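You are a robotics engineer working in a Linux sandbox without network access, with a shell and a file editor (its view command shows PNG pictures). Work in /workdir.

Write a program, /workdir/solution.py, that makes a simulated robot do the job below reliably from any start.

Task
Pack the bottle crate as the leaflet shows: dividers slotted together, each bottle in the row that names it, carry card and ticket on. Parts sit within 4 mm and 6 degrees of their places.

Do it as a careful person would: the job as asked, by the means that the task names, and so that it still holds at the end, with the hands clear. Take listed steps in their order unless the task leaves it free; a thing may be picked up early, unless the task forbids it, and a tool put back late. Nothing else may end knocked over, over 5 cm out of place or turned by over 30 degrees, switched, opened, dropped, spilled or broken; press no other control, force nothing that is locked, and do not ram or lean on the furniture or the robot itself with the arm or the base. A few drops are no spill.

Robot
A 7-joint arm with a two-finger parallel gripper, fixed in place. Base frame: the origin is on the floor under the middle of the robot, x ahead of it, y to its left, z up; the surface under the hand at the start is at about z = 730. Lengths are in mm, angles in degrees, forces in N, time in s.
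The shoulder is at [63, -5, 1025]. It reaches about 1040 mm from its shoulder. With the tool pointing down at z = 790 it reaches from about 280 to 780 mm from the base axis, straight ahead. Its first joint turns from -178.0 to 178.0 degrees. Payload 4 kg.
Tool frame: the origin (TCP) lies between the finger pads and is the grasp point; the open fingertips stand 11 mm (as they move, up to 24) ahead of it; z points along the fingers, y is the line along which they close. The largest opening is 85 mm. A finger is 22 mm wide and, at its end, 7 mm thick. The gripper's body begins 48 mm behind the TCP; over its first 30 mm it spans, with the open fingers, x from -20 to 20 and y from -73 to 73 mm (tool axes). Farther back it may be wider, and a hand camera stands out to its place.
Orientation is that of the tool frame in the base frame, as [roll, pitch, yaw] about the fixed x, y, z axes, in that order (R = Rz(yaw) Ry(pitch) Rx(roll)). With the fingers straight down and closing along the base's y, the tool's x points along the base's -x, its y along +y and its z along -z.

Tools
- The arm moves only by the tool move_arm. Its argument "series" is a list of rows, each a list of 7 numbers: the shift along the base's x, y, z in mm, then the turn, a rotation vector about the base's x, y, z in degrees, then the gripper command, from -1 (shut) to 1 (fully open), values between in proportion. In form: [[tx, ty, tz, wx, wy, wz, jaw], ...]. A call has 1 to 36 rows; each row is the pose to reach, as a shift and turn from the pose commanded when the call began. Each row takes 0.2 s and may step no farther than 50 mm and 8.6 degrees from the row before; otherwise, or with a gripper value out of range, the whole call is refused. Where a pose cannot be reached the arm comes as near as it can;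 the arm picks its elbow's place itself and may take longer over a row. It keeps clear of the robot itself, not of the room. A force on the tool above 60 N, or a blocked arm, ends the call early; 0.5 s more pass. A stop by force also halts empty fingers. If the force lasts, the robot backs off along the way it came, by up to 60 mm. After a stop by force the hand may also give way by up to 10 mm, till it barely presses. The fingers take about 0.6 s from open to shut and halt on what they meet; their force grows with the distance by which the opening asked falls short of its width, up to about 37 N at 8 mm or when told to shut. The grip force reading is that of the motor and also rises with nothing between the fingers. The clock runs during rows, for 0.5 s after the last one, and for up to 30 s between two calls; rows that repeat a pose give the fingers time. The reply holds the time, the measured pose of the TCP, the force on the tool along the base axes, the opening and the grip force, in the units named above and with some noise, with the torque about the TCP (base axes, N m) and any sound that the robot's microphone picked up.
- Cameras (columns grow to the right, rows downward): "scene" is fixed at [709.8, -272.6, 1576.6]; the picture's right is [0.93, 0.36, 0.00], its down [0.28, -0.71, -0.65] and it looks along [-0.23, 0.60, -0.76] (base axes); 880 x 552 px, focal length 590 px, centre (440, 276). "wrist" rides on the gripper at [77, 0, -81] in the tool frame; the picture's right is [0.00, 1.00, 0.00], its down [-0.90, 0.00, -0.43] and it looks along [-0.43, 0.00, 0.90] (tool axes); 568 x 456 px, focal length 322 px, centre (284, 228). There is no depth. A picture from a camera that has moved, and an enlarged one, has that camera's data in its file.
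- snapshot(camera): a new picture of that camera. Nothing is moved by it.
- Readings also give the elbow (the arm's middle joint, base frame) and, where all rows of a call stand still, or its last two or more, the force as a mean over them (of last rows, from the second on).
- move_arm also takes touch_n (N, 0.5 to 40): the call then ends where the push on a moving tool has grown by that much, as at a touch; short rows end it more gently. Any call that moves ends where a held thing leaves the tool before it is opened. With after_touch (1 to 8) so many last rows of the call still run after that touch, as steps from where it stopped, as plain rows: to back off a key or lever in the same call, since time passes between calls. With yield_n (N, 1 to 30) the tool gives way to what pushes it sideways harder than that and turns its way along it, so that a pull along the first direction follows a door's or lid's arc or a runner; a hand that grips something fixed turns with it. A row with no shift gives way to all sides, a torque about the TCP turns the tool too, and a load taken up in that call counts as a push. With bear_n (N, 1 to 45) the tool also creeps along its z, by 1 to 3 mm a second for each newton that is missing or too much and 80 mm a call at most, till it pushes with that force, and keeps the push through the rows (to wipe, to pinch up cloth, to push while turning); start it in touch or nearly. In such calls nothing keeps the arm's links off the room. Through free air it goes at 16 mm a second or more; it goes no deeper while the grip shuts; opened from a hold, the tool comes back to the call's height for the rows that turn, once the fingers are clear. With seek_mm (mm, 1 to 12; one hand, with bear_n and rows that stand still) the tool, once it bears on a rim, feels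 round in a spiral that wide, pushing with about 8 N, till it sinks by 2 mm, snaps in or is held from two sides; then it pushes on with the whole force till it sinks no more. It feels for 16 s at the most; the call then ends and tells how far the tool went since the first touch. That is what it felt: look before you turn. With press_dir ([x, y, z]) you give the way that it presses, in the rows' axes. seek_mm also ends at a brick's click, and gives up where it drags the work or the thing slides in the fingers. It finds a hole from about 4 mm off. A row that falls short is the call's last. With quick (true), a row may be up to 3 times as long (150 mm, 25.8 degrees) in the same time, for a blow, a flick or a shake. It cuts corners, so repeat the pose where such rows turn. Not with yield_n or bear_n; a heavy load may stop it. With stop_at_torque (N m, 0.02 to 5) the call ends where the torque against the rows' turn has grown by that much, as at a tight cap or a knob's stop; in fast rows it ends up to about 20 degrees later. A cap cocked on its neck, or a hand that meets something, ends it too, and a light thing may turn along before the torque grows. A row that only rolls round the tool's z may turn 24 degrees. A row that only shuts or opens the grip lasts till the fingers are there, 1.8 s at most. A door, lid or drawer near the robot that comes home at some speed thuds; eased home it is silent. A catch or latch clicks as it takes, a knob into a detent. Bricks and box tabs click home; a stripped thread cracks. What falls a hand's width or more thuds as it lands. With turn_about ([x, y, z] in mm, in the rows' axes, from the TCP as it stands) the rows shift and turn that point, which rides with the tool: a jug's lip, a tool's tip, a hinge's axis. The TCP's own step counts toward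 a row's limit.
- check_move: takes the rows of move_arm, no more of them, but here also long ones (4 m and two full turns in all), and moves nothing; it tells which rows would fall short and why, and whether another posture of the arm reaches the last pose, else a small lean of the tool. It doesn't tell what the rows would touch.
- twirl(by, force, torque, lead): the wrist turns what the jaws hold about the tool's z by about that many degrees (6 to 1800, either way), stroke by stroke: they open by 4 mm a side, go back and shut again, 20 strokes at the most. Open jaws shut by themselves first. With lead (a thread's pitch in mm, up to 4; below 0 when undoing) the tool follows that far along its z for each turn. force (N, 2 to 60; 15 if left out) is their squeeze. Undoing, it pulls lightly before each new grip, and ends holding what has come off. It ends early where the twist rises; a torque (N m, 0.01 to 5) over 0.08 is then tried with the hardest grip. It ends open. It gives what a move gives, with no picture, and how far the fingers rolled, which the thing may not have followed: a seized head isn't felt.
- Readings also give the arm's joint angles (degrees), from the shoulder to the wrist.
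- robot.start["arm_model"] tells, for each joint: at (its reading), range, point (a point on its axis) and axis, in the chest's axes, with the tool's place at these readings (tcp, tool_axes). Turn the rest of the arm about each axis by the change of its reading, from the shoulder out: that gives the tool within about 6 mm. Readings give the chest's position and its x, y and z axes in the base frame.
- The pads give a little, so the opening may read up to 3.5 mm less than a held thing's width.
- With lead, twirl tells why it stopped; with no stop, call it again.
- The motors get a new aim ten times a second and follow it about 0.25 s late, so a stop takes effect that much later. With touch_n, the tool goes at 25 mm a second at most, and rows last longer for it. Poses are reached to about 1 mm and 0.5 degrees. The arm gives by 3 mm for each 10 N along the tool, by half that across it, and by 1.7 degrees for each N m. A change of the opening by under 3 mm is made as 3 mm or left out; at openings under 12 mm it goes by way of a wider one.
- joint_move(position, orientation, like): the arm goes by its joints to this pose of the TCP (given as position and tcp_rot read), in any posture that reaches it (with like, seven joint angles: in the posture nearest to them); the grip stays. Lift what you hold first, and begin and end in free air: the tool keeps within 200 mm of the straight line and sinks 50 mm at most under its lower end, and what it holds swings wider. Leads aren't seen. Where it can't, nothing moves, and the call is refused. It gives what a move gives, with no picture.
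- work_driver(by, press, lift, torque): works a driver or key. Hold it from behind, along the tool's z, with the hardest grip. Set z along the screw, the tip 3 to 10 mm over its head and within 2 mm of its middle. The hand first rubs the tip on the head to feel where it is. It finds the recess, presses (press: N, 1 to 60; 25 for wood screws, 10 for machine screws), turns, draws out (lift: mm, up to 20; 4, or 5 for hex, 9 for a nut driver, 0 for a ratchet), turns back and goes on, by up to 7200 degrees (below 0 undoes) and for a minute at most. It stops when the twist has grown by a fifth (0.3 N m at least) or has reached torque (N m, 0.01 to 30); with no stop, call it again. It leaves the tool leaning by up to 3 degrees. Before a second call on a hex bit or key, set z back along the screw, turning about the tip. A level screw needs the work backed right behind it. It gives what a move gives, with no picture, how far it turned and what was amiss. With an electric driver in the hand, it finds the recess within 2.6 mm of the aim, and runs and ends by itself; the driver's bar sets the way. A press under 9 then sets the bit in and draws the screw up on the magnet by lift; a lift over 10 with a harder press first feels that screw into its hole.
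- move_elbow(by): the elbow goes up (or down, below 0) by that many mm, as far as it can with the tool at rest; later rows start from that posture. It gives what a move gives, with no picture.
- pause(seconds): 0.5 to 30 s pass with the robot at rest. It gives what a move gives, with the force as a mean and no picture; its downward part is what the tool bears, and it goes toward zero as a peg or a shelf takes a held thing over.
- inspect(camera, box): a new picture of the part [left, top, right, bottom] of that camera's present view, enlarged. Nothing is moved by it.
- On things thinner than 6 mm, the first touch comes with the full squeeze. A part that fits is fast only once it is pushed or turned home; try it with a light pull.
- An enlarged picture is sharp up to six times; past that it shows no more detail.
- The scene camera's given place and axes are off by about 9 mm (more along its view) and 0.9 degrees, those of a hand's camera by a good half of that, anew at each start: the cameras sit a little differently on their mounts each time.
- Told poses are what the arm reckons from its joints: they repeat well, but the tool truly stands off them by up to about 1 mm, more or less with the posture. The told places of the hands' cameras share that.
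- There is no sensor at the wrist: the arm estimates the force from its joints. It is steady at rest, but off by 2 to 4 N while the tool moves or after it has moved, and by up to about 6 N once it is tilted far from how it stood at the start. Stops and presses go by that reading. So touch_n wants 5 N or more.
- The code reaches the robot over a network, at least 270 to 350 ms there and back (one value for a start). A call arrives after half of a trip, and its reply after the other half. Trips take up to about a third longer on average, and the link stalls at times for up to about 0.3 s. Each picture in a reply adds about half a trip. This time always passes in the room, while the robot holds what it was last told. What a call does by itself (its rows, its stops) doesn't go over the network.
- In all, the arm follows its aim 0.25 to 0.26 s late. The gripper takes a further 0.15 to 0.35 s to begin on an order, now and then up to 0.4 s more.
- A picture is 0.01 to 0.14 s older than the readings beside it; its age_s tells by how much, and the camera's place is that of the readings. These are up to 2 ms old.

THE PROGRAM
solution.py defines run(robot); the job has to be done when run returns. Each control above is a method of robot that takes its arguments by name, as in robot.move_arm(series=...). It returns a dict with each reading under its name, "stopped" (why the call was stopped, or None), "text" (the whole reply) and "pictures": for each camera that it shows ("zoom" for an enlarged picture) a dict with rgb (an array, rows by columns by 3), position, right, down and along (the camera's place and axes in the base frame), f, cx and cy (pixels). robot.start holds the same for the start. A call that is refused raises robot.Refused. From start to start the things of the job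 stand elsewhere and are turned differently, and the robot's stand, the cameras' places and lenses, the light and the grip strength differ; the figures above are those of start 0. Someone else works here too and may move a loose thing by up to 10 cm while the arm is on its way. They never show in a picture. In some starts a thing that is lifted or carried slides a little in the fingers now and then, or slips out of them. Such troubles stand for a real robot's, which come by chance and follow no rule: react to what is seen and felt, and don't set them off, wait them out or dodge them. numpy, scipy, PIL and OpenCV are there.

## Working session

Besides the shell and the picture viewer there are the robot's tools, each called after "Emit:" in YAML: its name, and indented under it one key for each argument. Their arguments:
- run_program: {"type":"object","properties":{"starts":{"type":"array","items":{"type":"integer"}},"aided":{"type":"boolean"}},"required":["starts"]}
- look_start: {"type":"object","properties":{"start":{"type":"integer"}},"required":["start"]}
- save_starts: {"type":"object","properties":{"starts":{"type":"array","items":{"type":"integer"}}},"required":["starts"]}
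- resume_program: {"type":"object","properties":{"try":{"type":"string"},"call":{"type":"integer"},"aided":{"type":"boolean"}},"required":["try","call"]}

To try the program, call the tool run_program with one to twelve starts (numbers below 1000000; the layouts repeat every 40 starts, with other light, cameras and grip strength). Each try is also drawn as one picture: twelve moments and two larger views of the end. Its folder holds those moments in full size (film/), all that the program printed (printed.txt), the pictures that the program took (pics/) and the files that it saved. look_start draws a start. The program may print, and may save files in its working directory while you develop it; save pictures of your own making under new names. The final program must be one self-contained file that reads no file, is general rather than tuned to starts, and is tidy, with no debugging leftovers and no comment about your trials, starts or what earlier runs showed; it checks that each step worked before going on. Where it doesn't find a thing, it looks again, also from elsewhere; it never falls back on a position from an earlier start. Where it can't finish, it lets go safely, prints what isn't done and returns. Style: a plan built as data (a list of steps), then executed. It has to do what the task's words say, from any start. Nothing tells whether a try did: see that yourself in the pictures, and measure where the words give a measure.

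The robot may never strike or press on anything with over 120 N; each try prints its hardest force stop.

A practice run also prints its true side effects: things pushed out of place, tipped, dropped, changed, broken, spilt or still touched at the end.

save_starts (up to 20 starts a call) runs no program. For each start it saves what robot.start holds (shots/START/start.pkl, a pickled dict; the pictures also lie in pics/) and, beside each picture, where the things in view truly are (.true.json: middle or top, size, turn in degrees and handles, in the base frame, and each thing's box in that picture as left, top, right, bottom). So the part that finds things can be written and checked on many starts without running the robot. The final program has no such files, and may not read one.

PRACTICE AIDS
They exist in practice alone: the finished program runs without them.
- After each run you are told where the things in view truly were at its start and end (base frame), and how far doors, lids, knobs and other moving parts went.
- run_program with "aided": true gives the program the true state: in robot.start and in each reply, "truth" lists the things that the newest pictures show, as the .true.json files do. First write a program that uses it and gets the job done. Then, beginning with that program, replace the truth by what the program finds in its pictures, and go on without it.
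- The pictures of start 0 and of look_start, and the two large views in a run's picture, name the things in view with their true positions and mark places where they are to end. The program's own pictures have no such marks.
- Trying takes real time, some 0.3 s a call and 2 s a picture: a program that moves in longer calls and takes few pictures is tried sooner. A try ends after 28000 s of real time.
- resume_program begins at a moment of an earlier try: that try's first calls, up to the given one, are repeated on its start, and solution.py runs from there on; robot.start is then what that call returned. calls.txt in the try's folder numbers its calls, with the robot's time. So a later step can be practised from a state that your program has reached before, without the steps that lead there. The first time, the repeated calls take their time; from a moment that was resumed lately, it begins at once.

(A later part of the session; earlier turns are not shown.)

View /workdir/tmp/m0.png

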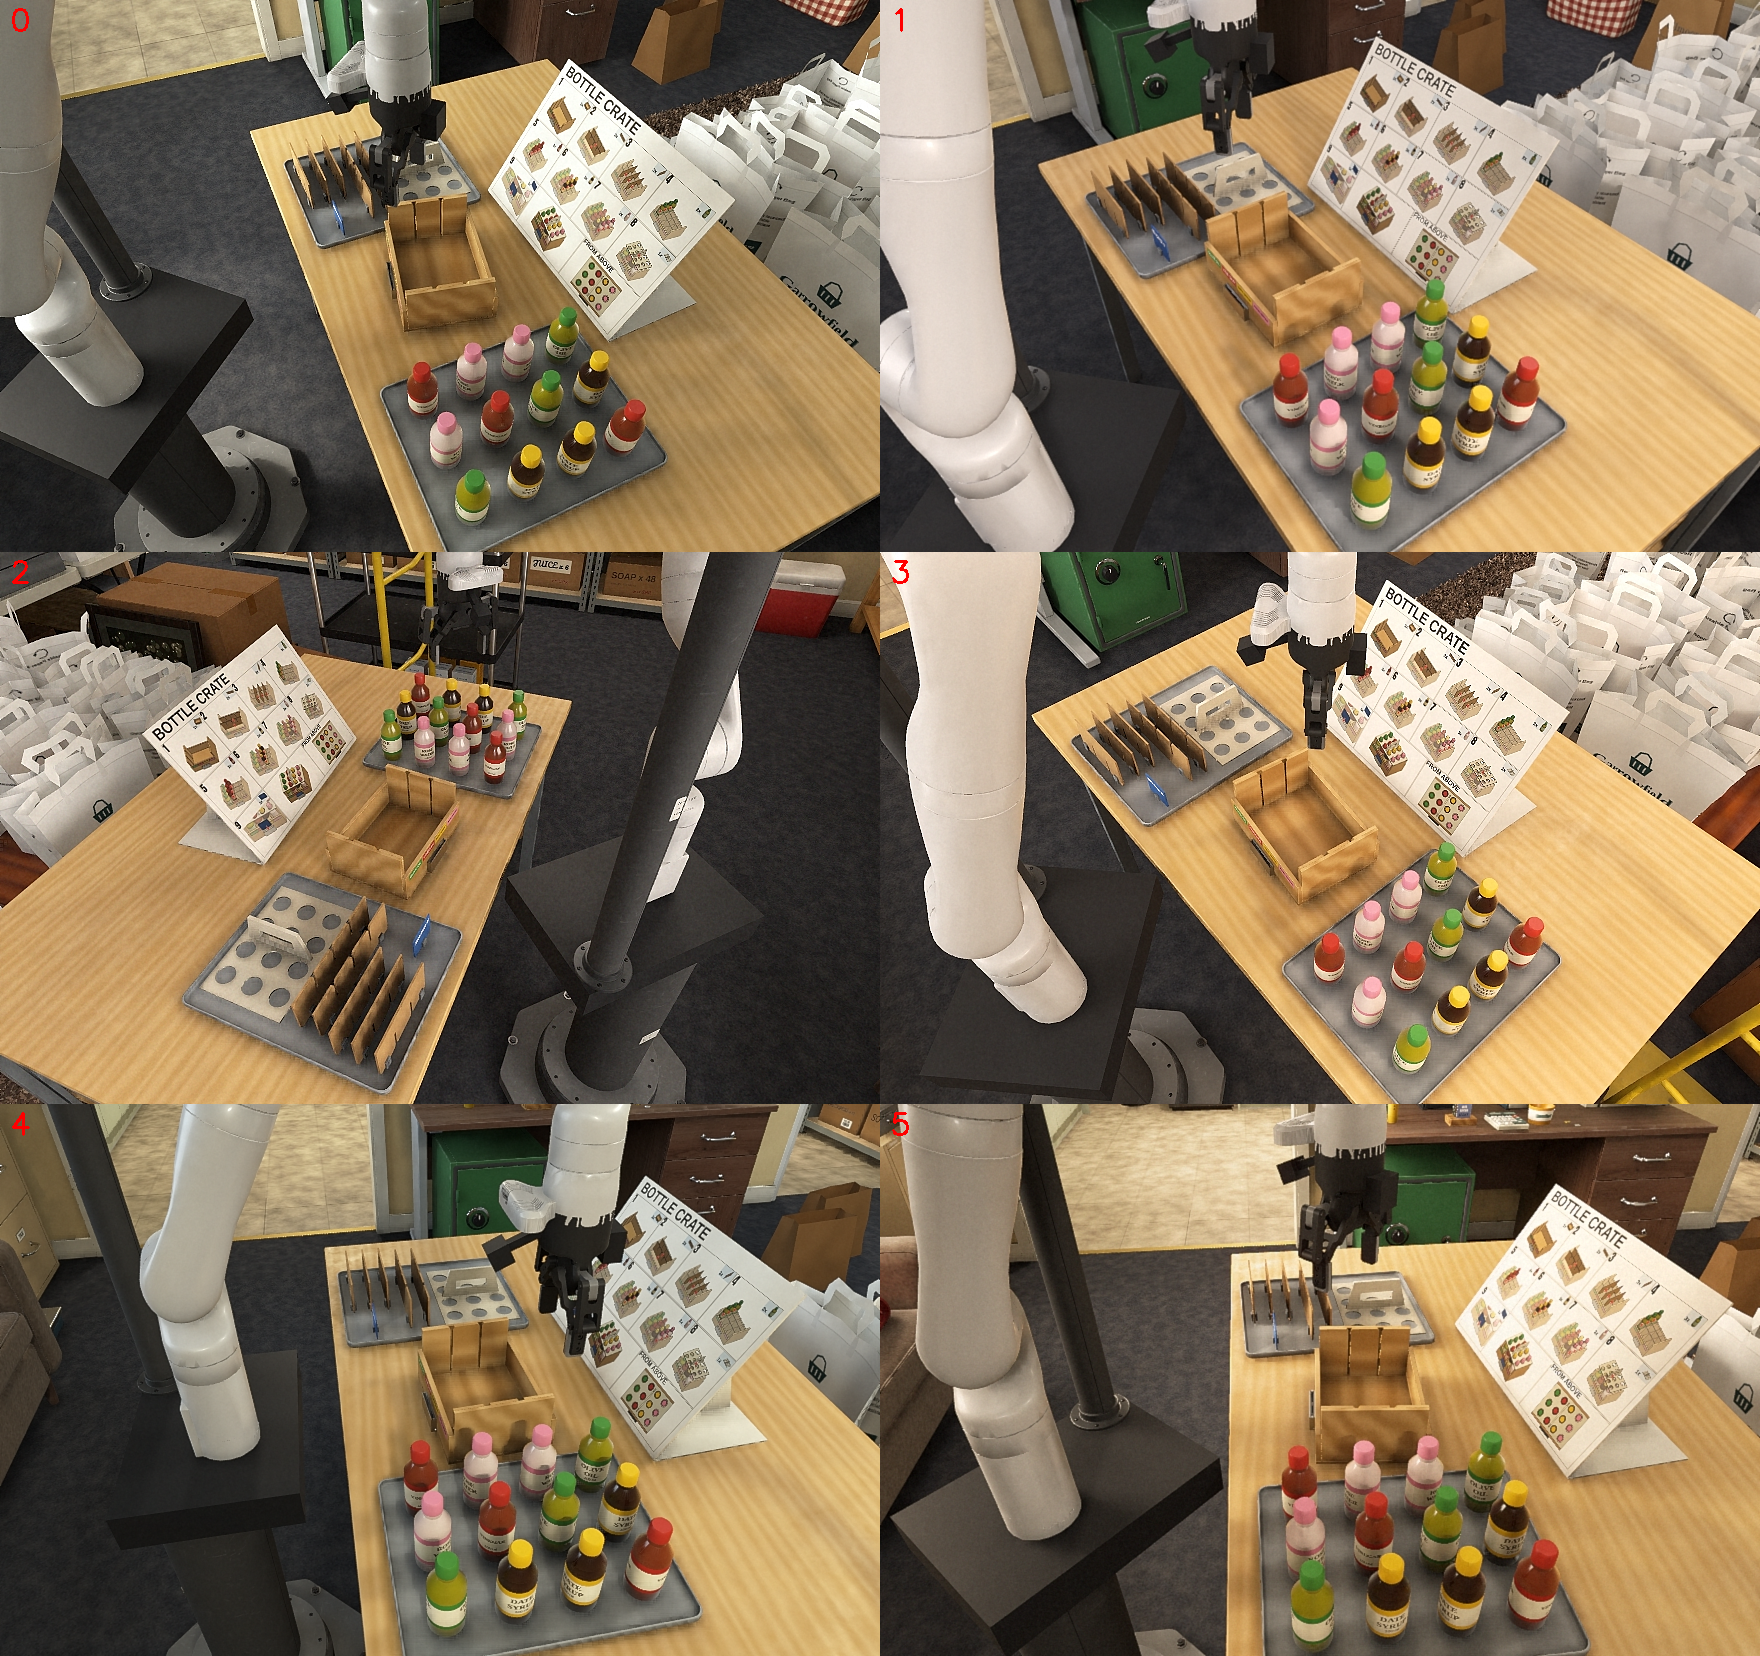

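```bash
cd /workdir; cat > base.py <<'E'
import numpy as np, cv2, pickle
from scipy.spatial.transform import Rotation as Rot
def Rz(a): return Rot.from_euler('z',a,degrees=True).as_matrix()
def down(yaw,tilt=0):
    # tool x points along yaw; tilt>0 leans the fingers toward the tool's x
    return Rz(yaw)@np.diag([1.,-1,-1])@Rot.from_euler('y',tilt,degrees=True).as_matrix()
class Arm:
    def __init__(s,robot):
        s.r=robot; s.last=robot.start; s.p=np.array(s.last['position'],float)
        s.R=Rot.from_euler('xyz',s.last['tcp_rot'],degrees=True).as_matrix(); s.jaw=1.0; s.n=0
    def go(s,p,R=None,jaw=None,step=40,**kw):
        p=np.array(p,float); R=s.R if R is None else R
        if jaw is not None: s.jaw=jaw
        while True:
            d=p-s.p; w=Rot.from_matrix(R@s.R.T).as_rotvec(degrees=True)
            n=max(1,int(np.ceil(max(np.linalg.norm(d)/step,np.linalg.norm(w)/8))))
            m=min(n,34)
            rows=[list(d*k/n)+list(w*k/n)+[s.jaw] for k in range(1,m+1)]
            rows+= [rows[-1]]
            s.last=s.r.move_arm(series=[[float(x) for x in r] for r in rows],**kw)
            s.p=s.p+d*m/n; s.R=Rot.from_rotvec(w*m/n,degrees=True).as_matrix()@s.R
            if s.last['stopped'] or m==n: break
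        print('go',np.round(p,1),s.last['position'],s.last['tcp_rot'],s.last['wrist_force'],s.last['width'],s.last['stopped'],list(s.last.get('pictures',{})))
        return s.last
    def save(s,name,rep):
        pickle.dump(rep,open(name+'.pkl','wb'))
E
cat base.py > solution.py; cat >> solution.py <<'E'
def run(robot):
    a=Arm(robot)
    print(robot.start.keys())
    print(robot.start.get('truth'))
    r=robot.inspect(camera='scene',box=[560,160,820,380]); a.save('z0',r); print(r['text'])
    r=a.go([430,0,1100],down(180),jaw=1); print(r['text']); a.save('v0',r)
    r=a.go([520,0,1000],down(180,-25)); a.save('v1',r)
    for i,b in enumerate([[0,0,284,228],[284,0,568,228],[0,150,284,378],[284,150,568,378],[142,100,426,328]]):
        a.save(f'v1z{i}',robot.inspect(camera='wrist',box=b))
    r=a.go([500,0,1000],down(180,25)); a.save('v2',r)
    r=a.go([400,0,1000],down(180,0)); a.save('v3',r)
    r=a.go([400,370,1000],down(180,0)); a.save('v4',r)
E

```

```text
(no output)
```

Emit:
run_program:
  starts: [4]
  aided: true

```text
start 4: the program ran to its end; ended at 15 s after 11 calls; force stops 0; side effects: none; picture: runs/003_start4/film.png
truly, at the start (base frame, mm): bottle crate middle [449.0, 7.0, 780.0], turned -87.0 degrees; short divider middle [275.0, 400.0, 767.0], turned -90.0 degrees; short divider middle [309.0, 401.0, 767.0], turned -90.0 degrees; short divider middle [343.0, 401.0, 767.0], turned -90.0 degrees; long divider middle [377.0, 356.0, 767.0], turned -90.0 degrees; long divider middle [411.0, 356.0, 767.0], turned -90.0 degrees; carry card middle [517.0, 357.0, 765.0], turned -90.0 degrees; round ticket middle [310.0, 261.0, 756.0], turned -90.0 degrees; small olive oil bottle middle [485.0, -265.0, 792.0],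 turned 169.0 degrees; small olive oil bottle middle [325.0, -350.0, 792.0], turned -16.0 degrees; small olive oil bottle middle [565.0, -180.0, 792.0], turned -117.0 degrees; small vinegar bottle middle [405.0, -265.0, 792.0], turned 58.0 degrees; small vinegar bottle middle [325.0, -180.0, 792.0], turned -90.0 degrees; small vinegar bottle middle [565.0, -350.0, 792.0], turned -43.0 degrees; small date syrup bottle middle [405.0, -350.0, 792.0], turned 95.0 degrees; small date syrup bottle middle [485.0, -350.0, 792.0], turned -154.0 degrees
truly, at the end (base frame, mm): bottle crate middle [449.0, 7.0, 780.0], turned -87.0 degrees; short divider middle [275.0, 400.0, 767.0], turned -90.0 degrees; short divider middle [309.0, 401.0, 767.0], turned -90.0 degrees; short divider middle [343.0, 401.0, 767.0], turned -90.0 degrees; long divider middle [377.0, 356.0, 767.0], turned -90.0 degrees; long divider middle [411.0, 356.0, 767.0], turned -90.0 degrees; carry card middle [517.0, 357.0, 765.0], turned -90.0 degrees; round ticket middle [310.0, 261.0, 756.0], turned -90.0 degrees; small olive oil bottle middle [485.0, -265.0, 792.0], turned 169.0 degrees; small olive oil bottle middle [325.0, -350.0, 792.0], turned -16.0 degrees; small olive oil bottle middle [565.0, -180.0, 792.0], turned -117.0 degrees; small vinegar bottle middle [405.0, -265.0, 792.0], turned 58.0 degrees; small vinegar bottle middle [325.0, -180.0, 792.0], turned -90.0 degrees; small vinegar bottle middle [565.0, -350.0, 792.0], turned -43.0 degrees; small date syrup bottle middle [405.0, -350.0, 792.0], turned 95.0 degrees; small date syrup bottle middle [485.0, -350.0, 792.0], turned -154.0 degrees
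66.0], 'yaw': -90.0, 'tilt': 0, 'foot_top_z': [734.0, 800.0]}, {'name': 'carry card', 'centre': [517.0, 357.0, 765.0], 'size': [217.0, 147.0, 62.0], 'yaw': -90.0, 'tilt': 0, 'foot_top_z': [734.0, 796.0]}, {'name': 'round ticket', 'centre': [310.0, 261.0, 756.0], 'size': [60.0, 2.0, 44.0], 'yaw': -90.0, 'tilt': 0, 'foot_top_z': [734.0, 778.0]}, {'name': 'small olive oil bottle', 'centre': [485.0, -265.0, 792.0], 'size': [44.0, 44.0, 117.0], 'yaw': 169.0, 'tilt': 0, 'foot_top_z': [734.0, 851.0]}, {'name': 'small olive oil bottle', 'centre': [325.0, -350.0, 792.0], 'size': [44.0, 44.0, 117.0], 'yaw': -16.0, 'tilt': 0, 'foot_top_z': [734.0, 851.0]}, {'name': 'small olive oil bottle', 'centre': [565.0, -180.0, 792.0], 'size': [44.0, 44.0, 117.0], 'yaw': -117.0, 'tilt': 0, 'foot_top_z': [734.0, 851.0]}, {'name': 'small vinegar bottle', 'centre': [405.0, -265.0, 792.0], 'size': [44.0, 44.0, 117.0], 'yaw': 58.0, 'tilt': 0, 'foot_top_z': [734.0, 851.0]}, {'name': 'small vinegar bottle', 'centre': [325.0, -180.0, 792.0], 'size': [44.0, 44.0, 117.0], 'yaw': -90.0, 'tilt': 0, 'foot_top_z': [734.0, 851.0]}, {'name': 'small vinegar bottle', 'centre': [565.0, -350.0, 792.0], 'size': [44.0, 44.0, 117.0], 'yaw': -43.0, 'tilt': 0, 'foot_top_z': [734.0, 851.0]}, {'name': 'small date syrup bottle', 'centre': [405.0, -350.0, 792.0], 'size': [44.0, 44.0, 117.0], 'yaw': 95.0, 'tilt': 0, 'foot_top_z': [734.0, 851.0]}, {'name': 'small date syrup bottle', 'centre': [485.0, -350.0, 792.0], 'size': [44.0, 44.0, 117.0], 'yaw': -154.0, 'tilt': 0, 'foot_top_z': [734.0, 851.0]}]
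2.51 times; it has an f, cx and cy of its own
go [ 430.    0. 1100.] [429.4, 0.1, 1100.0] [-180.0, 0.1, 180.0] [0.1, -1.0, 0.4] 85.3 None []
t: 2.8
position: [429.4, 0.1, 1100.0]
tcp_rot: [-180.0, 0.1, 180.0]
wrist_force: [0.1, -1.0, 0.4]
torque: [0.16, -0.08, -0.03]
width: 85.3
grasp_force: 0.0
joint angles: [36.6, 8.6, 43.8, 89.3, -5.9, 84.4, -172.5]
elbow: [118.0, 34.0, 1440.0]
joints allow a turn about the tool's z of: [0.0, -350.0]
chest position: [0.0, 0.1, 1024.7]
chest axes: [[1.0, 0.0, 0.0], [0.0, 1.0, 0.0], [0.0, 0.0, 1.0]]
go [ 520.    0. 1000.] [520.0, -0.1, 1000.6] [-179.7, 25.0, -179.7] [1.6, 0.1, 0.6] 85.3 None []
go [ 500.    0. 1000.] [500.1, 0.4, 999.7] [-179.9, -25.1, -180.0] [0.2, -0.1, -1.0] 85.3 None []
go [ 400.    0. 1000.] [399.8, 0.6, 999.7] [179.9, 0.1, -179.7] [2.5, 0.4, -1.2] 85.3 None []
go [ 400.  370. 1000.] [399.9, 370.6, 999.8] [-179.8, 0.0, 180.0] [-1.1, -0.4, 0.5] 85.3 None []
```

```bash
cd /workdir; ls -R runs/003_start4 | head -60; cat runs/003_start4/calls.txt; cat runs/003_start4/pics/*zoom*.json | head -c 1500; python3 -c "
import cv2,glob
for f in sorted(glob.glob('runs/003_start4/pics/*.png')): print(f,cv2.imread(f).shape)"
```

```text
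runs/003_start4:
calls.txt
film
film.png
pics
printed.txt
solution.py
v0.pkl
v1.pkl
v1z0.pkl
v1z1.pkl
v1z2.pkl
v1z3.pkl
v1z4.pkl
v2.pkl
v3.pkl
v4.pkl
z0.pkl

runs/003_start4/film:
00_0s.png
01_0s.png
02_6s.png
03_6s.png
04_6s.png
05_6s.png
06_11s.png
07_11s.png
08_11s.png
09_11s.png
10_15s.png
11_15s.png

runs/003_start4/pics:
000_scene.json
000_scene.png
000_wrist.json
000_wrist.png
001_zoom.json
001_zoom.png
004_zoom.json
004_zoom.png
005_zoom.json
005_zoom.png
007_zoom.json
007_zoom.png
008_zoom.json
008_zoom.png
009_zoom.json
009_zoom.png
1 0.3 s inspect
2 2.8 s move_arm
3 4.7 s move_arm
4 5.0 s inspect
5 5.5 s inspect
6 6.0 s inspect
7 6.5 s inspect
8 7.0 s inspect
9 9.6 s move_arm
10 11.5 s move_arm
11 14.9 s move_arm
{"position": [237.6, -739.3, 1407.2], "right": [0.9803, -0.1974, 0.0], "down": [-0.1209, -0.6004, -0.7905], "along": [0.156, 0.775, -0.6124], "f": 1567.5, "cx": -187.3, "cy": 291.1, "age_s": 0.042}{"position": [416.1, -0.5, 1041.6], "right": [-0.0037, 1.0, -0.004], "down": [0.6352, 0.0055, 0.7723], "along": [0.7723, 0.0003, -0.6352], "f": 642.9, "cx": 568.0, "cy": 456.0, "age_s": 0.038}{"position": [416.1, -0.5, 1041.7], "right": [-0.0037, 1.0, -0.0039], "down": [0.635, 0.0054, 0.7724], "along": [0.7724, 0.0004, -0.635], "f": 642.9, "cx": 0.0, "cy": 456.0, "age_s": 0.039}{"position": [416.2, -0.5, 1041.7], "right": [-0.0037, 1.0, -0.004], "down": [0.6351, 0.0055, 0.7724], "along": [0.7724, 0.0004, -0.6351], "f": 642.9, "cx": 568.0, "cy": 156.0, "age_s": 0.041}{"position": [416.2, -0.5, 1041.6], "right": [-0.0037, 1.0, -0.004], "down": [0.6351, 0.0055, 0.7723], "along": [0.7723, 0.0003, -0.6351], "f": 642.9, "cx": 0.0, "cy": 156.0, "age_s": 0.052}{"position": [416.2, -0.5, 1041.6], "right": [-0.0037, 1.0, -0.004], "down": [0.6351, 0.0055, 0.7723], "along":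 [0.7723, 0.0003, -0.6351], "f": 642.9, "cx": 284.0, "cy": 256.0, "age_s": 0.043}runs/003_start4/pics/000_scene.png (552, 880, 3)
runs/003_start4/pics/000_wrist.png (456, 568, 3)
runs/003_start4/pics/001_zoom.png (552, 880, 3)
runs/003_start4/pics/004_zoom.png (456, 568, 3)
runs/003_start4/pics/005_zoom.png (456, 568, 3)
runs/003_start4/pics/007_zoom.png (456, 568, 3)
runs/003_start4/pics/008_zoom.png (456, 568, 3)
runs/003_start4/pics/009_zoom.png (456, 568, 3)
```

```bash
cd /workdir; python3 -c "
import cv2,numpy as np
r=lambda n:cv2.imread(f'runs/003_start4/pics/{n:03d}_zoom.png')
a=np.vstack([np.hstack([r(4),r(5)])[:300],np.hstack([r(7),r(8)])])
cv2.imwrite('tmp/a.png',cv2.resize(a,None,fx=1.5,fy=1.5,interpolation=cv2.INTER_CUBIC))"
```

```text
(no output)
```

View /workdir/tmp/a.png

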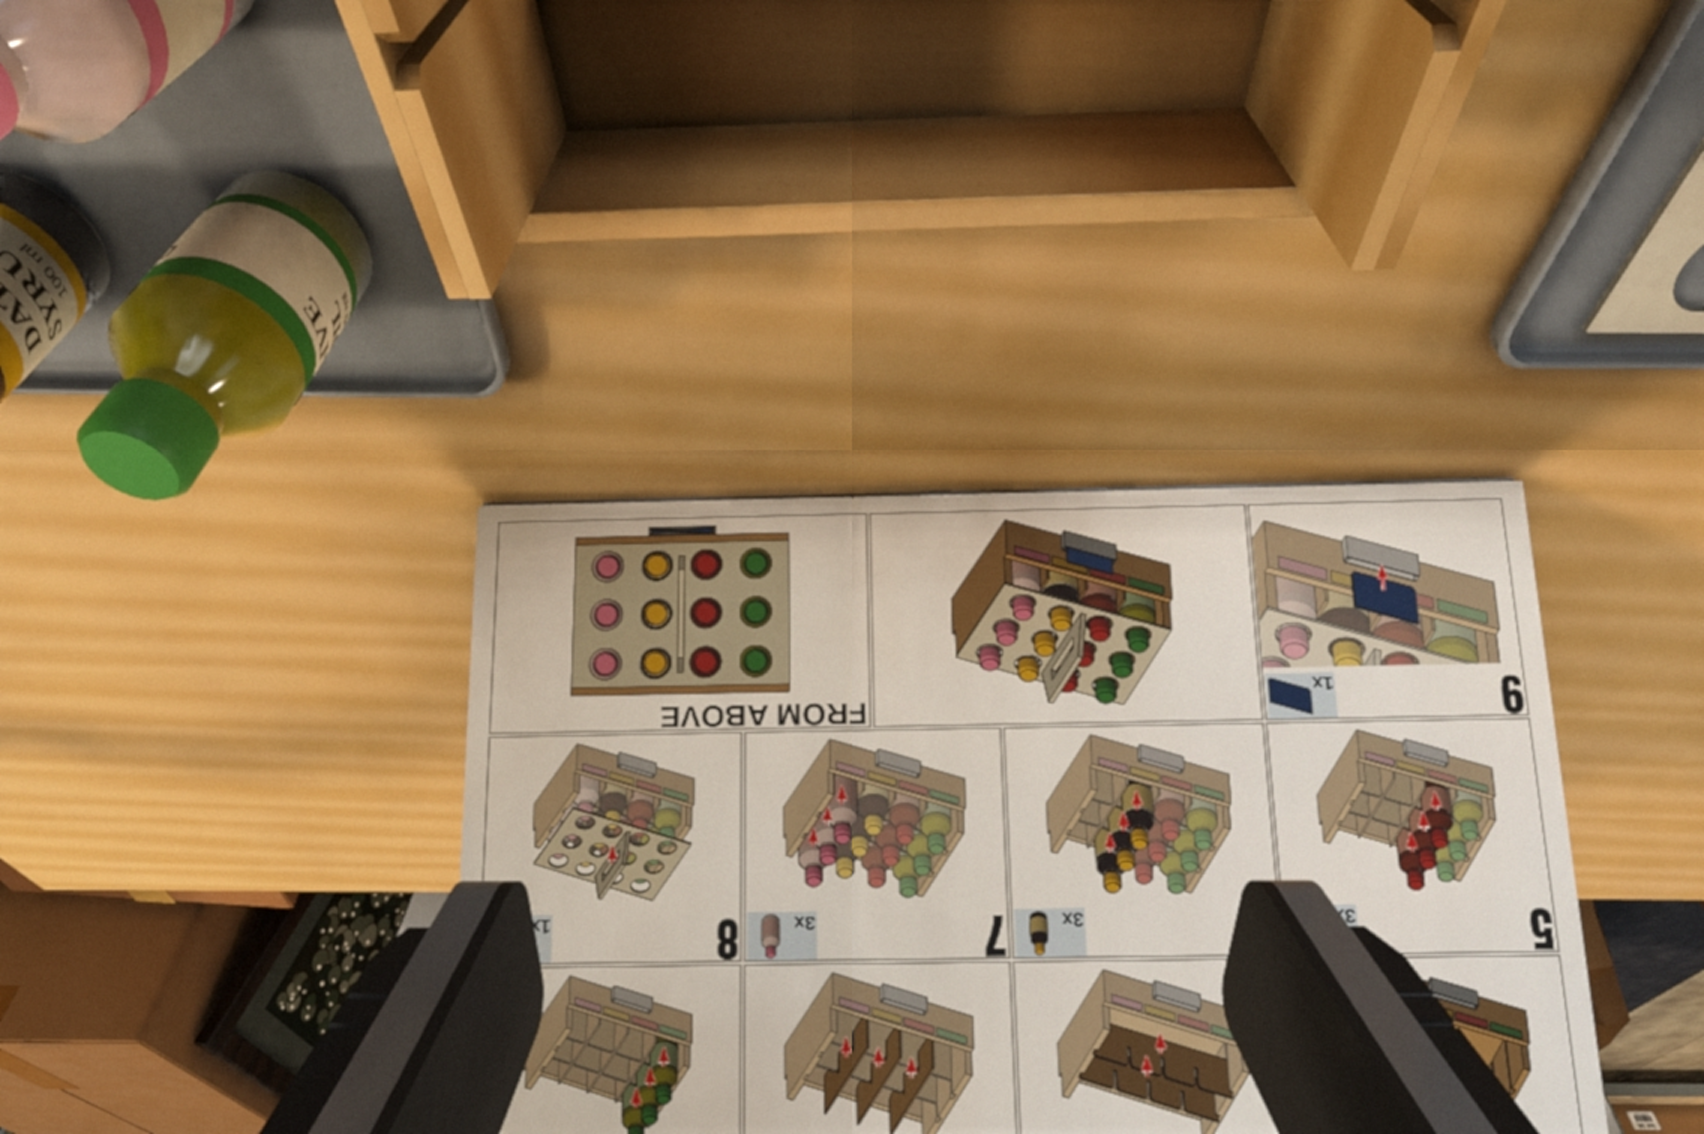

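```bash
cd /workdir; cat base.py > solution.py; cat >> solution.py <<'E'
def run(robot):
    a=Arm(robot)
    def zs(name,cam,P,half):
        c=(robot.start['pictures'] if cam=='scene' else a.snap['pictures'])[cam]
        d=np.array(P,float)-c['position']; z=d@c['along']
        u=c['cx']+c['f']*(d@c['right'])/z; v=c['cy']+c['f']*(d@c['down'])/z
        h=c['f']*half/z; H,W=c['rgb'].shape[:2]
        b=[max(0,u-h),max(0,v-h*H/W),min(W,u+h),min(H,v+h*H/W)]
        try: a.save(name,robot.inspect(camera=cam,box=[int(x) for x in b]))
        except robot.Refused as e: print(name,e)
    def snap(name):
        a.snap=robot.snapshot(camera='wrist'); a.save(name,a.snap)
    a.go([430,-100,1100],down(180),jaw=1)
    a.go([430,0,1100],down(90),jaw=1); snap('a0')
    zs('s_crate','scene',[449,7,780],170)
    zs('s_div','scene',[340,370,770],170)
    zs('s_card','scene',[517,357,770],170)
    a.go([450,10,1000],down(0)); snap('a1'); zs('a1z','wrist',[449,7,780],130); zs('a1zz','wrist',[365,3,790],60)
    a.go([440,10,950],down(90)); snap('a2'); zs('a2z','wrist',[449,-95,810],90);
    a.go([440,10,950],down(-90)); snap('a3'); zs('a3z','wrist',[449,110,810],90);
    a.go([350,370,1000],down(0)); snap('a4'); zs('a4z','wrist',[340,370,770],130); zs('a4zz','wrist',[310,261,756],50)
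    a.go([350,370,950],down(90)); snap('a5'); zs('a5z','wrist',[340,370,770],130); zs('a5zz','wrist',[310,261,756],50)
    a.go([517,357,950],down(90)); snap('a6'); zs('a6z','wrist',[517,357,765],130);
    a.go([450,357,900],down(0,-30)); snap('a7'); zs('a7z','wrist',[400,357,765],120);
    a.go([450,357,1000],down(90,0));
    a.go([300,300,950],down(180,-20)); snap('a8'); zs('a8z','wrist',[310,400,765],100); zs('a8zz','wrist',[310,261,756],50)
    a.go([330,60,900],down(179,-25)); snap('a9'); zs('a9z','wrist',[363,3,780],110); zs('a9zz','wrist',[363,3,780],45)
    a.go([330,60,1050],down(179,-25));
    a.go([560,100,1080],down(179,-25)); snap('a10'); zs('a10z','wrist',[730,0,850],200)
E

```

```text
(no output)
```

Emit:
run_program:
  starts: [4]
  aided: true

```text
start 4: the program ran to its end; ended at 53 s after 43 calls; force stops 0; side effects: none; picture: runs/004_start4/film.png
truly, at the start (base frame, mm): bottle crate middle [449.0, 7.0, 780.0], turned -87.0 degrees; short divider middle [275.0, 400.0, 767.0], turned -90.0 degrees; short divider middle [309.0, 401.0, 767.0], turned -90.0 degrees; short divider middle [343.0, 401.0, 767.0], turned -90.0 degrees; long divider middle [377.0, 356.0, 767.0], turned -90.0 degrees; long divider middle [411.0, 356.0, 767.0], turned -90.0 degrees; carry card middle [517.0, 357.0, 765.0], turned -90.0 degrees; round ticket middle [310.0, 261.0, 756.0], turned -90.0 degrees; small olive oil bottle middle [485.0, -265.0, 792.0], turned 169.0 degrees; small olive oil bottle middle [325.0, -350.0, 792.0], turned -16.0 degrees; small olive oil bottle middle [565.0, -180.0, 792.0], turned -117.0 degrees; small vinegar bottle middle [405.0, -265.0, 792.0], turned 58.0 degrees; small vinegar bottle middle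 [325.0, -180.0, 792.0], turned -90.0 degrees; small vinegar bottle middle [565.0, -350.0, 792.0], turned -43.0 degrees; small date syrup bottle middle [405.0, -350.0, 792.0], turned 95.0 degrees; small date syrup bottle middle [485.0, -350.0, 792.0], turned -154.0 degrees
truly, at the end (base frame, mm): bottle crate middle [449.0, 7.0, 780.0], turned -87.0 degrees; short divider middle [275.0, 400.0, 767.0], turned -90.0 degrees; short divider middle [309.0, 401.0, 767.0], turned -90.0 degrees; short divider middle [343.0, 401.0, 767.0], turned -90.0 degrees; long divider middle [377.0, 356.0, 767.0], turned -90.0 degrees; long divider middle [411.0, 356.0, 767.0], turned -90.0 degrees; carry card middle [517.0, 357.0, 765.0], turned -90.0 degrees; round ticket middle [310.0, 261.0, 756.0], turned -90.0 degrees; small olive oil bottle middle [485.0, -265.0, 792.0], turned 169.0 degrees; small olive oil bottle middle [325.0, -350.0, 792.0], turned -16.0 degrees; small olive oil bottle middle [565.0, -180.0, 792.0], turned -117.0 degrees; small vinegar bottle middle [405.0, -265.0, 792.0], turned 58.0 degrees; small vinegar bottle middle [325.0, -180.0, 792.0], turned -90.0 degrees; small vinegar bottle middle [565.0, -350.0, 792.0], turned -43.0 degrees; small date syrup bottle middle [405.0, -350.0, 792.0], turned 95.0 degrees; small date syrup bottle middle [485.0, -350.0, 792.0], turned -154.0 degrees
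go [ 430. -100. 1100.] [429.9, -100.1, 1100.2] [-180.0, 0.1, 180.0] [2.3, -0.1, -1.7] 85.3 None []
go [ 430.    0. 1100.] [429.4, -29.8, 1099.3] [179.9, 0.1, 116.9] [0.9, -0.1, 0.8] 85.3 None []
go [ 450.   10. 1000.] [428.5, -30.3, 1098.4] [179.9, 0.2, 116.6] [0.6, 1.0, 1.2] 85.3 None []
go [440.  10. 950.] [418.9, -30.2, 1047.8] [179.9, 0.5, -153.4] [-1.2, -1.3, -0.3] 85.3 None []
go [440.  10. 950.] [418.0, -31.1, 1047.5] [179.7, 0.2, 108.1] [-0.2, 0.8, 0.7] 85.3 None []
go [ 350.  370. 1000.] [327.4, 328.3, 1097.4] [-180.0, 0.1, -161.8] [0.7, 0.0, 0.7] 85.3 None []
go [350. 370. 950.] [327.8, 328.5, 1047.3] [179.7, 0.2, -72.1] [1.3, 1.6, 1.9] 85.3 None []
go [517. 357. 950.] [494.8, 314.9, 1047.2] [179.6, 0.2, -72.1] [0.6, -1.0, 1.2] 85.3 None []
go [450. 357. 900.] [428.0, 315.7, 997.7] [169.7, -28.2, -159.5] [1.5, -0.8, -0.2] 85.3 None []
go [ 450.  357. 1000.] [427.8, 315.6, 1098.6] [179.6, 0.1, -71.8] [0.5, -1.7, -1.7] 85.3 None []
go [300. 300. 950.] [277.6, 258.3, 1047.8] [173.2, -18.6, 19.2] [-0.1, -0.4, 1.0] 85.3 None []
go [330.  60. 900.] [307.6, 18.4, 996.9] [171.6, -23.4, 18.6] [1.0, 0.8, -0.5] 85.3 None []
go [ 330.   60. 1050.] [307.4, 18.2, 1147.4] [171.6, -23.4, 18.7] [1.2, -2.1, -0.4] 85.3 None []
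go [ 560.  100. 1080.] [537.9, 58.0, 1177.1] [171.6, -23.3, 18.6] [0.9, -0.6, 1.1] 85.3 None []
```

```bash
cd /workdir; cat > base.py <<'E'
import numpy as np, cv2, pickle
from scipy.spatial.transform import Rotation as Rot
def Rz(a): return Rot.from_euler('z',a,degrees=True).as_matrix()
def wrap(a,p=360.): return (a+p/2)%p-p/2
def down(yaw,tilt=0):
    return Rz(yaw)@np.diag([1.,-1,-1])@Rot.from_euler('y',tilt,degrees=True).as_matrix()
def az(p): return np.degrees(np.arctan2(p[1],p[0]))
class Arm:
    def __init__(s,robot):
        s.r=robot; s.take(robot.start); s.jaw=1.0
    def take(s,rep):
        s.last=rep; s.p=np.array(rep['position'],float)
        s.R=Rot.from_euler('xyz',rep['tcp_rot'],degrees=True).as_matrix(); s.q=np.array(rep['joint angles'])
        s.yaw=az(s.R[:,1])+90
        return rep
    def go(s,p,yaw=None,tilt=0,jaw=None,step=40,**kw):
        p=np.array(p,float); yaw=s.yaw if yaw is None else yaw
        if jaw is not None: s.jaw=jaw
        base=s.q[6]-wrap(az(p)-az(s.p))
        dy=wrap(base+yaw-s.yaw)-base
        R1=down(yaw,tilt); rest=Rot.from_matrix(Rz(-dy)@R1@s.R.T).as_rotvec()
        d=p-s.p; p0=s.p.copy(); R0=s.R.copy()
        n=max(1,int(np.ceil(max(np.linalg.norm(d)/step,(abs(dy)+np.degrees(np.linalg.norm(rest)))/8))))
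        poses=[(p0+d*k/n,Rz(dy*k/n)@Rot.from_rotvec(rest*k/n).as_matrix()@R0) for k in range(1,n+1)]
        pa,Ra=p0,R0
        for i in range(0,n,20):
            ch=poses[i:i+20]
            rows=[[float(x) for x in list(q-pa)+list(Rot.from_matrix(R@Ra.T).as_rotvec(degrees=True))+[s.jaw]] for q,R in ch]
            if 'touch_n' not in kw: rows.append(rows[-1])
            s.take(s.r.move_arm(series=rows,**kw)); pa,Ra=ch[-1]
            if s.last['stopped']: break
        print('go',np.round(p,1),round(yaw,1),s.last['position'],s.last['tcp_rot'],s.last['wrist_force'],s.last['width'],s.last['stopped'],s.q)
        return s.last
    def save(s,name,rep):
        pickle.dump(rep,open(name+'.pkl','wb'))
    def snap(s,name):
        s.sn=s.r.snapshot(camera='wrist'); s.save(name,s.sn)
    def zs(s,name,cam,P,half):
        c=(s.r.start['pictures'] if cam=='scene' else s.sn['pictures'])[cam]
        d=np.array(P,float)-c['position']; z=d@c['along']
        u=c['cx']+c['f']*(d@c['right'])/z; v=c['cy']+c['f']*(d@c['down'])/z
        h=c['f']*half/z; H,W=c['rgb'].shape[:2]
        b=[max(0,u-h),max(0,v-h*H/W),min(W,u+h),min(H,v+h*H/W)]
        try: s.save(name,s.r.inspect(camera=cam,box=[int(x) for x in b]))
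        except s.r.Refused as e: print(name,e)
E
cat base.py > solution.py; cat >> solution.py <<'E'
def run(robot):
    a=Arm(robot); zs=a.zs; snap=a.snap
    a.go([430,-100,1100],-90,jaw=1)
    a.go([430,0,1100],0,jaw=1); snap('a0')
    a.go([450,10,1000],0); snap('a1'); zs('a1z','wrist',[449,7,780],130); zs('a1zz','wrist',[365,3,790],60)
    a.go([440,10,950],90); snap('a2'); zs('a2z','wrist',[449,-95,810],90);
    a.go([440,10,950],-90); snap('a3'); zs('a3z','wrist',[449,110,810],90);
    a.go([350,370,1000],0); snap('a4'); zs('a4z','wrist',[340,370,770],130); zs('a4zz','wrist',[310,261,756],50)
    a.go([350,370,950],90); snap('a5'); zs('a5z','wrist',[340,370,770],130); zs('a5zz','wrist',[310,261,756],50)
    a.go([517,357,950],90); snap('a6'); zs('a6z','wrist',[517,357,765],130);
    a.go([500,357,900],0,-25); snap('a7'); zs('a7z','wrist',[400,357,765],120);
    a.go([450,357,1000],90,0);
    a.go([280,330,920],180,-20); snap('a8'); zs('a8z','wrist',[275,400,765],100); zs('a8zz','wrist',[310,261,756],50)
    a.go([350,100,950],150,-25); snap('a9'); zs('a9z','wrist',[363,3,780],110);
    a.go([320,60,900],160,-20); snap('a11'); zs('a11z','wrist',[363,3,780],110); zs('a11zz','wrist',[363,3,780],45)
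    a.go([330,60,1050],160,-25);
    a.go([560,100,1100],160,-25); snap('a10'); zs('a10z','wrist',[730,0,850],200)
E
cat > show.py <<'E'
import sys,pickle,cv2,numpy as np
d=sys.argv[1]; out=sys.argv[2]; cols=int(sys.argv[3]); sc=float(sys.argv[4]); ims=[]
for n in sys.argv[5:]:
    try: r=pickle.load(open(f'{d}/{n}.pkl','rb'))
    except Exception as e: print(e); continue
    p=list(r['pictures'].values())[-1]; im=p['rgb'][:,:,::-1].copy()
    im=cv2.resize(im,None,fx=sc,fy=sc,interpolation=cv2.INTER_CUBIC); cv2.putText(im,n,(5,20),0,.7,(0,0,255),2); ims.append(im)
H=max(i.shape[0] for i in ims); W=max(i.shape[1] for i in ims)
ims=[np.pad(i,((0,H-i.shape[0]),(0,W-i.shape[1]),(0,0))) for i in ims]
while len(ims)%cols: ims.append(ims[0]*0)
cv2.imwrite(out,np.vstack([np.hstack(ims[i:i+cols]) for i in range(0,len(ims),cols)]))
E
python3 show.py runs/004_start4 tmp/a.png 2 1 s_crate s_div s_card
```

```text
(no output)
```

Emit:
run_program:
  starts: [4]

```text
start 4: the program ran to its end; ended at 62 s after 44 calls; force stops 0; side effects: none; picture: runs/005_start4/film.png
truly, at the start (base frame, mm): bottle crate middle [449.0, 7.0, 780.0], turned -87.0 degrees; short divider middle [275.0, 400.0, 767.0], turned -90.0 degrees; short divider middle [309.0, 401.0, 767.0], turned -90.0 degrees; short divider middle [343.0, 401.0, 767.0], turned -90.0 degrees; long divider middle [377.0, 356.0, 767.0], turned -90.0 degrees; long divider middle [411.0, 356.0, 767.0], turned -90.0 degrees; carry card middle [517.0, 357.0, 765.0], turned -90.0 degrees; round ticket middle [310.0, 261.0, 756.0], turned -90.0 degrees; small olive oil bottle middle [485.0, -265.0, 792.0], turned 169.0 degrees; small olive oil bottle middle [325.0, -350.0, 792.0], turned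 -16.0 degrees; small olive oil bottle middle [565.0, -180.0, 792.0], turned -117.0 degrees; small vinegar bottle middle [405.0, -265.0, 792.0], turned 58.0 degrees; small vinegar bottle middle [325.0, -180.0, 792.0], turned -90.0 degrees; small vinegar bottle middle [565.0, -350.0, 792.0], turned -43.0 degrees; small date syrup bottle middle [405.0, -350.0, 792.0], turned 95.0 degrees; small date syrup bottle middle [485.0, -350.0, 792.0], turned -154.0 degrees
truly, at the end (base frame, mm): bottle crate middle [449.0, 7.0, 780.0], turned -87.0 degrees; short divider middle [275.0, 400.0, 767.0], turned -90.0 degrees; short divider middle [309.0, 401.0, 767.0], turned -90.0 degrees; short divider middle [343.0, 401.0, 767.0], turned -90.0 degrees; long divider middle [377.0, 356.0, 767.0], turned -90.0 degrees; long divider middle [411.0, 356.0, 767.0], turned -90.0 degrees; carry card middle [517.0, 357.0, 765.0], turned -90.0 degrees; round ticket middle [310.0, 261.0, 756.0], turned -90.0 degrees; small olive oil bottle middle [485.0, -265.0, 792.0], turned 169.0 degrees; small olive oil bottle middle [325.0, -350.0, 792.0], turned -16.0 degrees; small olive oil bottle middle [565.0, -180.0, 792.0], turned -117.0 degrees; small vinegar bottle middle [405.0, -265.0, 792.0], turned 58.0 degrees; small vinegar bottle middle [325.0, -180.0, 792.0], turned -90.0 degrees; small vinegar bottle middle [565.0, -350.0, 792.0], turned -43.0 degrees; small date syrup bottle middle [405.0, -350.0, 792.0], turned 95.0 degrees; small date syrup bottle middle [485.0, -350.0, 792.0], turned -154.0 degrees
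go [ 430. -100. 1100.] -90 [429.7, -100.0, 1100.3] [-179.9, 0.1, -89.7] [-0.1, -2.5, -0.6] 85.3 None [  7.2   9.7  27.7  86.7  -4.6  84.7 -69.2]
go [ 430.    0. 1100.] 0 [430.5, -0.3, 1099.8] [-179.9, -0.1, -0.2] [1.6, -2.8, 0.9] 85.3 None [10.   7.6 12.1 88.5 -1.7 84.   1.9]
go [ 450.   10. 1000.] 0 [449.9, 10.3, 999.7] [-179.9, 0.0, -0.3] [0.2, -0.3, -1.1] 85.3 None [10.1 13.8 11.  99.7 -2.9 66.8  1.5]
go [440.  10. 950.] 90 [440.0, 9.8, 950.4] [179.7, 0.2, 90.4] [0.5, -1.0, 0.9] 85.3 None [ -2.7  15.9  -5.2 106.8   1.9  57.1  87.1]
go [440.  10. 950.] -90 [439.7, 10.1, 949.5] [179.9, 0.0, -90.0] [2.1, -0.3, 0.7] 85.3 None [ 24.6  16.9  29.7 107.6  -9.8  58.1 -80.7]
go [ 350.  370. 1000.] 0 [350.1, 370.2, 1000.2] [180.0, -0.3, -0.2] [1.1, -1.1, -1.2] 85.3 None [ 54.   23.9   3.   84.5  -1.   71.4 -51.1]
go [350. 370. 950.] 90 [349.9, 370.0, 949.5] [180.0, 0.2, 89.9] [0.9, -0.2, 0.9] 85.3 None [ 40.   28.2 -18.   89.3   9.5  64.1  29.8]
go [517. 357. 950.] 90 [517.2, 357.1, 950.5] [-179.8, -0.3, 90.3] [1.2, -1.4, -0.3] 85.3 None [ 30.   42.3 -16.1  63.5  10.8  75.5  45.5]
go [500. 357. 900.] 0 [500.1, 357.1, 900.0] [179.6, 25.3, -0.2] [-0.8, 0.0, 0.8] 85.3 None [ 31.6  60.4  -1.2  39.4 -12.2 101.8 -32.7]
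go [ 450.  357. 1000.] 90 [449.7, 356.3, 1000.7] [-179.8, -0.1, 90.0] [-0.6, -1.0, -1.0] 85.3 None [ 33.3  33.1 -16.   70.8   8.7  77.4  41.3]
go [280. 330. 920.] 180 [279.6, 330.5, 919.5] [-179.8, 19.8, -179.8] [0.7, 0.6, 0.9] 85.3 None [ 45.4  20.3 -32.5 115.7  41.   49.8  76.5]
go [350. 100. 950.] 150 [349.6, 99.4, 949.9] [179.6, 25.3, 149.8] [0.5, 1.9, -0.3] 85.3 None [ 23.5   2.2 -19.9 131.3  36.5  44.9  80.6]
go [320.  60. 900.] 160 [320.7, 60.4, 900.3] [180.0, 20.1, 159.7] [1.4, 0.7, 0.8] 85.3 None [ 16.4   0.9 -14.5 143.2  35.9  27.7  97.9]
go [ 330.   60. 1050.] 160 [329.8, 59.8, 1050.2] [-179.7, 24.8, 160.6] [0.1, 1.3, -0.2] 85.3 None [ 18.7 -16.4 -11.2 124.   18.7  57.1 122.5]
go [ 560.  100. 1100.] 160 [560.5, 100.0, 1099.6] [179.9, 25.0, 159.9] [-0.1, -0.6, -1.3] 85.3 None [ 15.6  13.3  -6.7  86.8  20.2  62.2 131.4]
```

View /workdir/tmp/a.png

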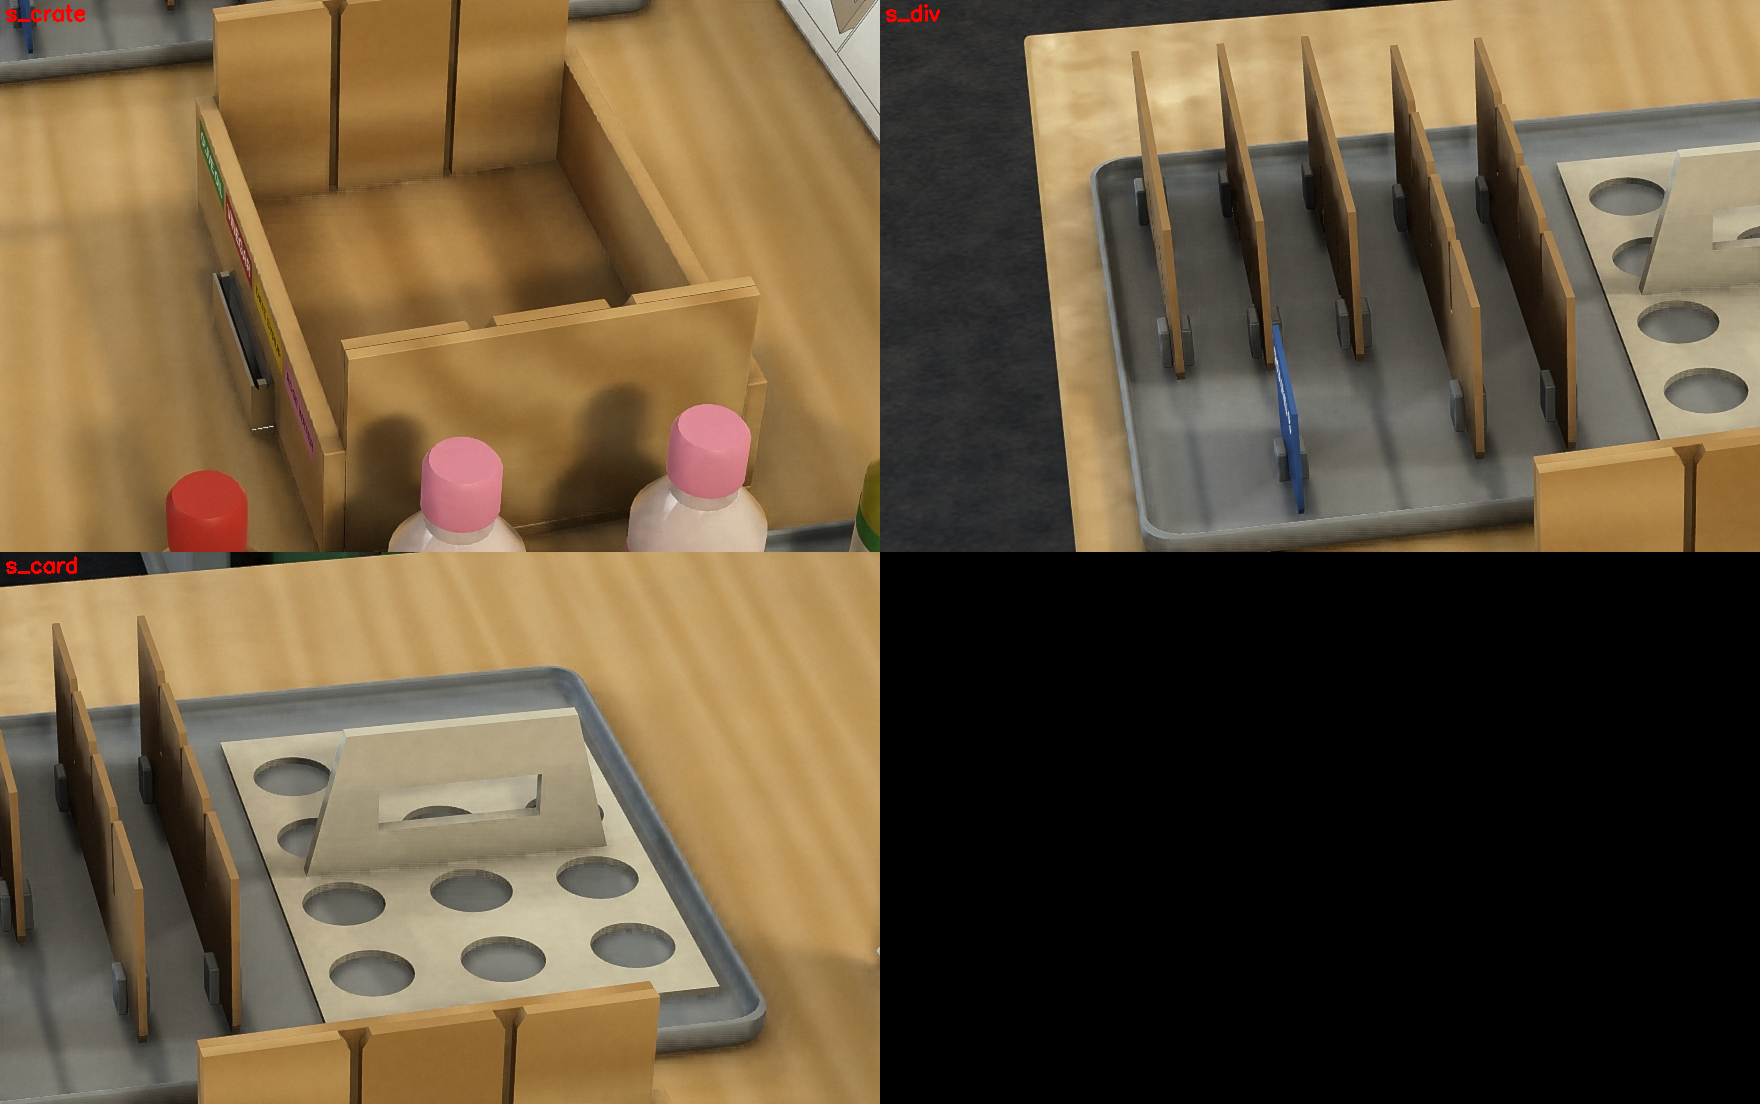

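```bash
cd /workdir; python3 show.py runs/005_start4 tmp/a.png 3 1 a0 a1 a1z a1zz a2 a2z a3 a3z a9z; python3 show.py runs/005_start4 tmp/b.png 3 1 a4 a4z a4zz a5 a5z a5zz a6 a6z a7z;  python3 show.py runs/005_start4 tmp/c.png 3 1 a8 a8z a8zz a11 a11z a11zz a10 a10z a7
```

```text
(no output)
```

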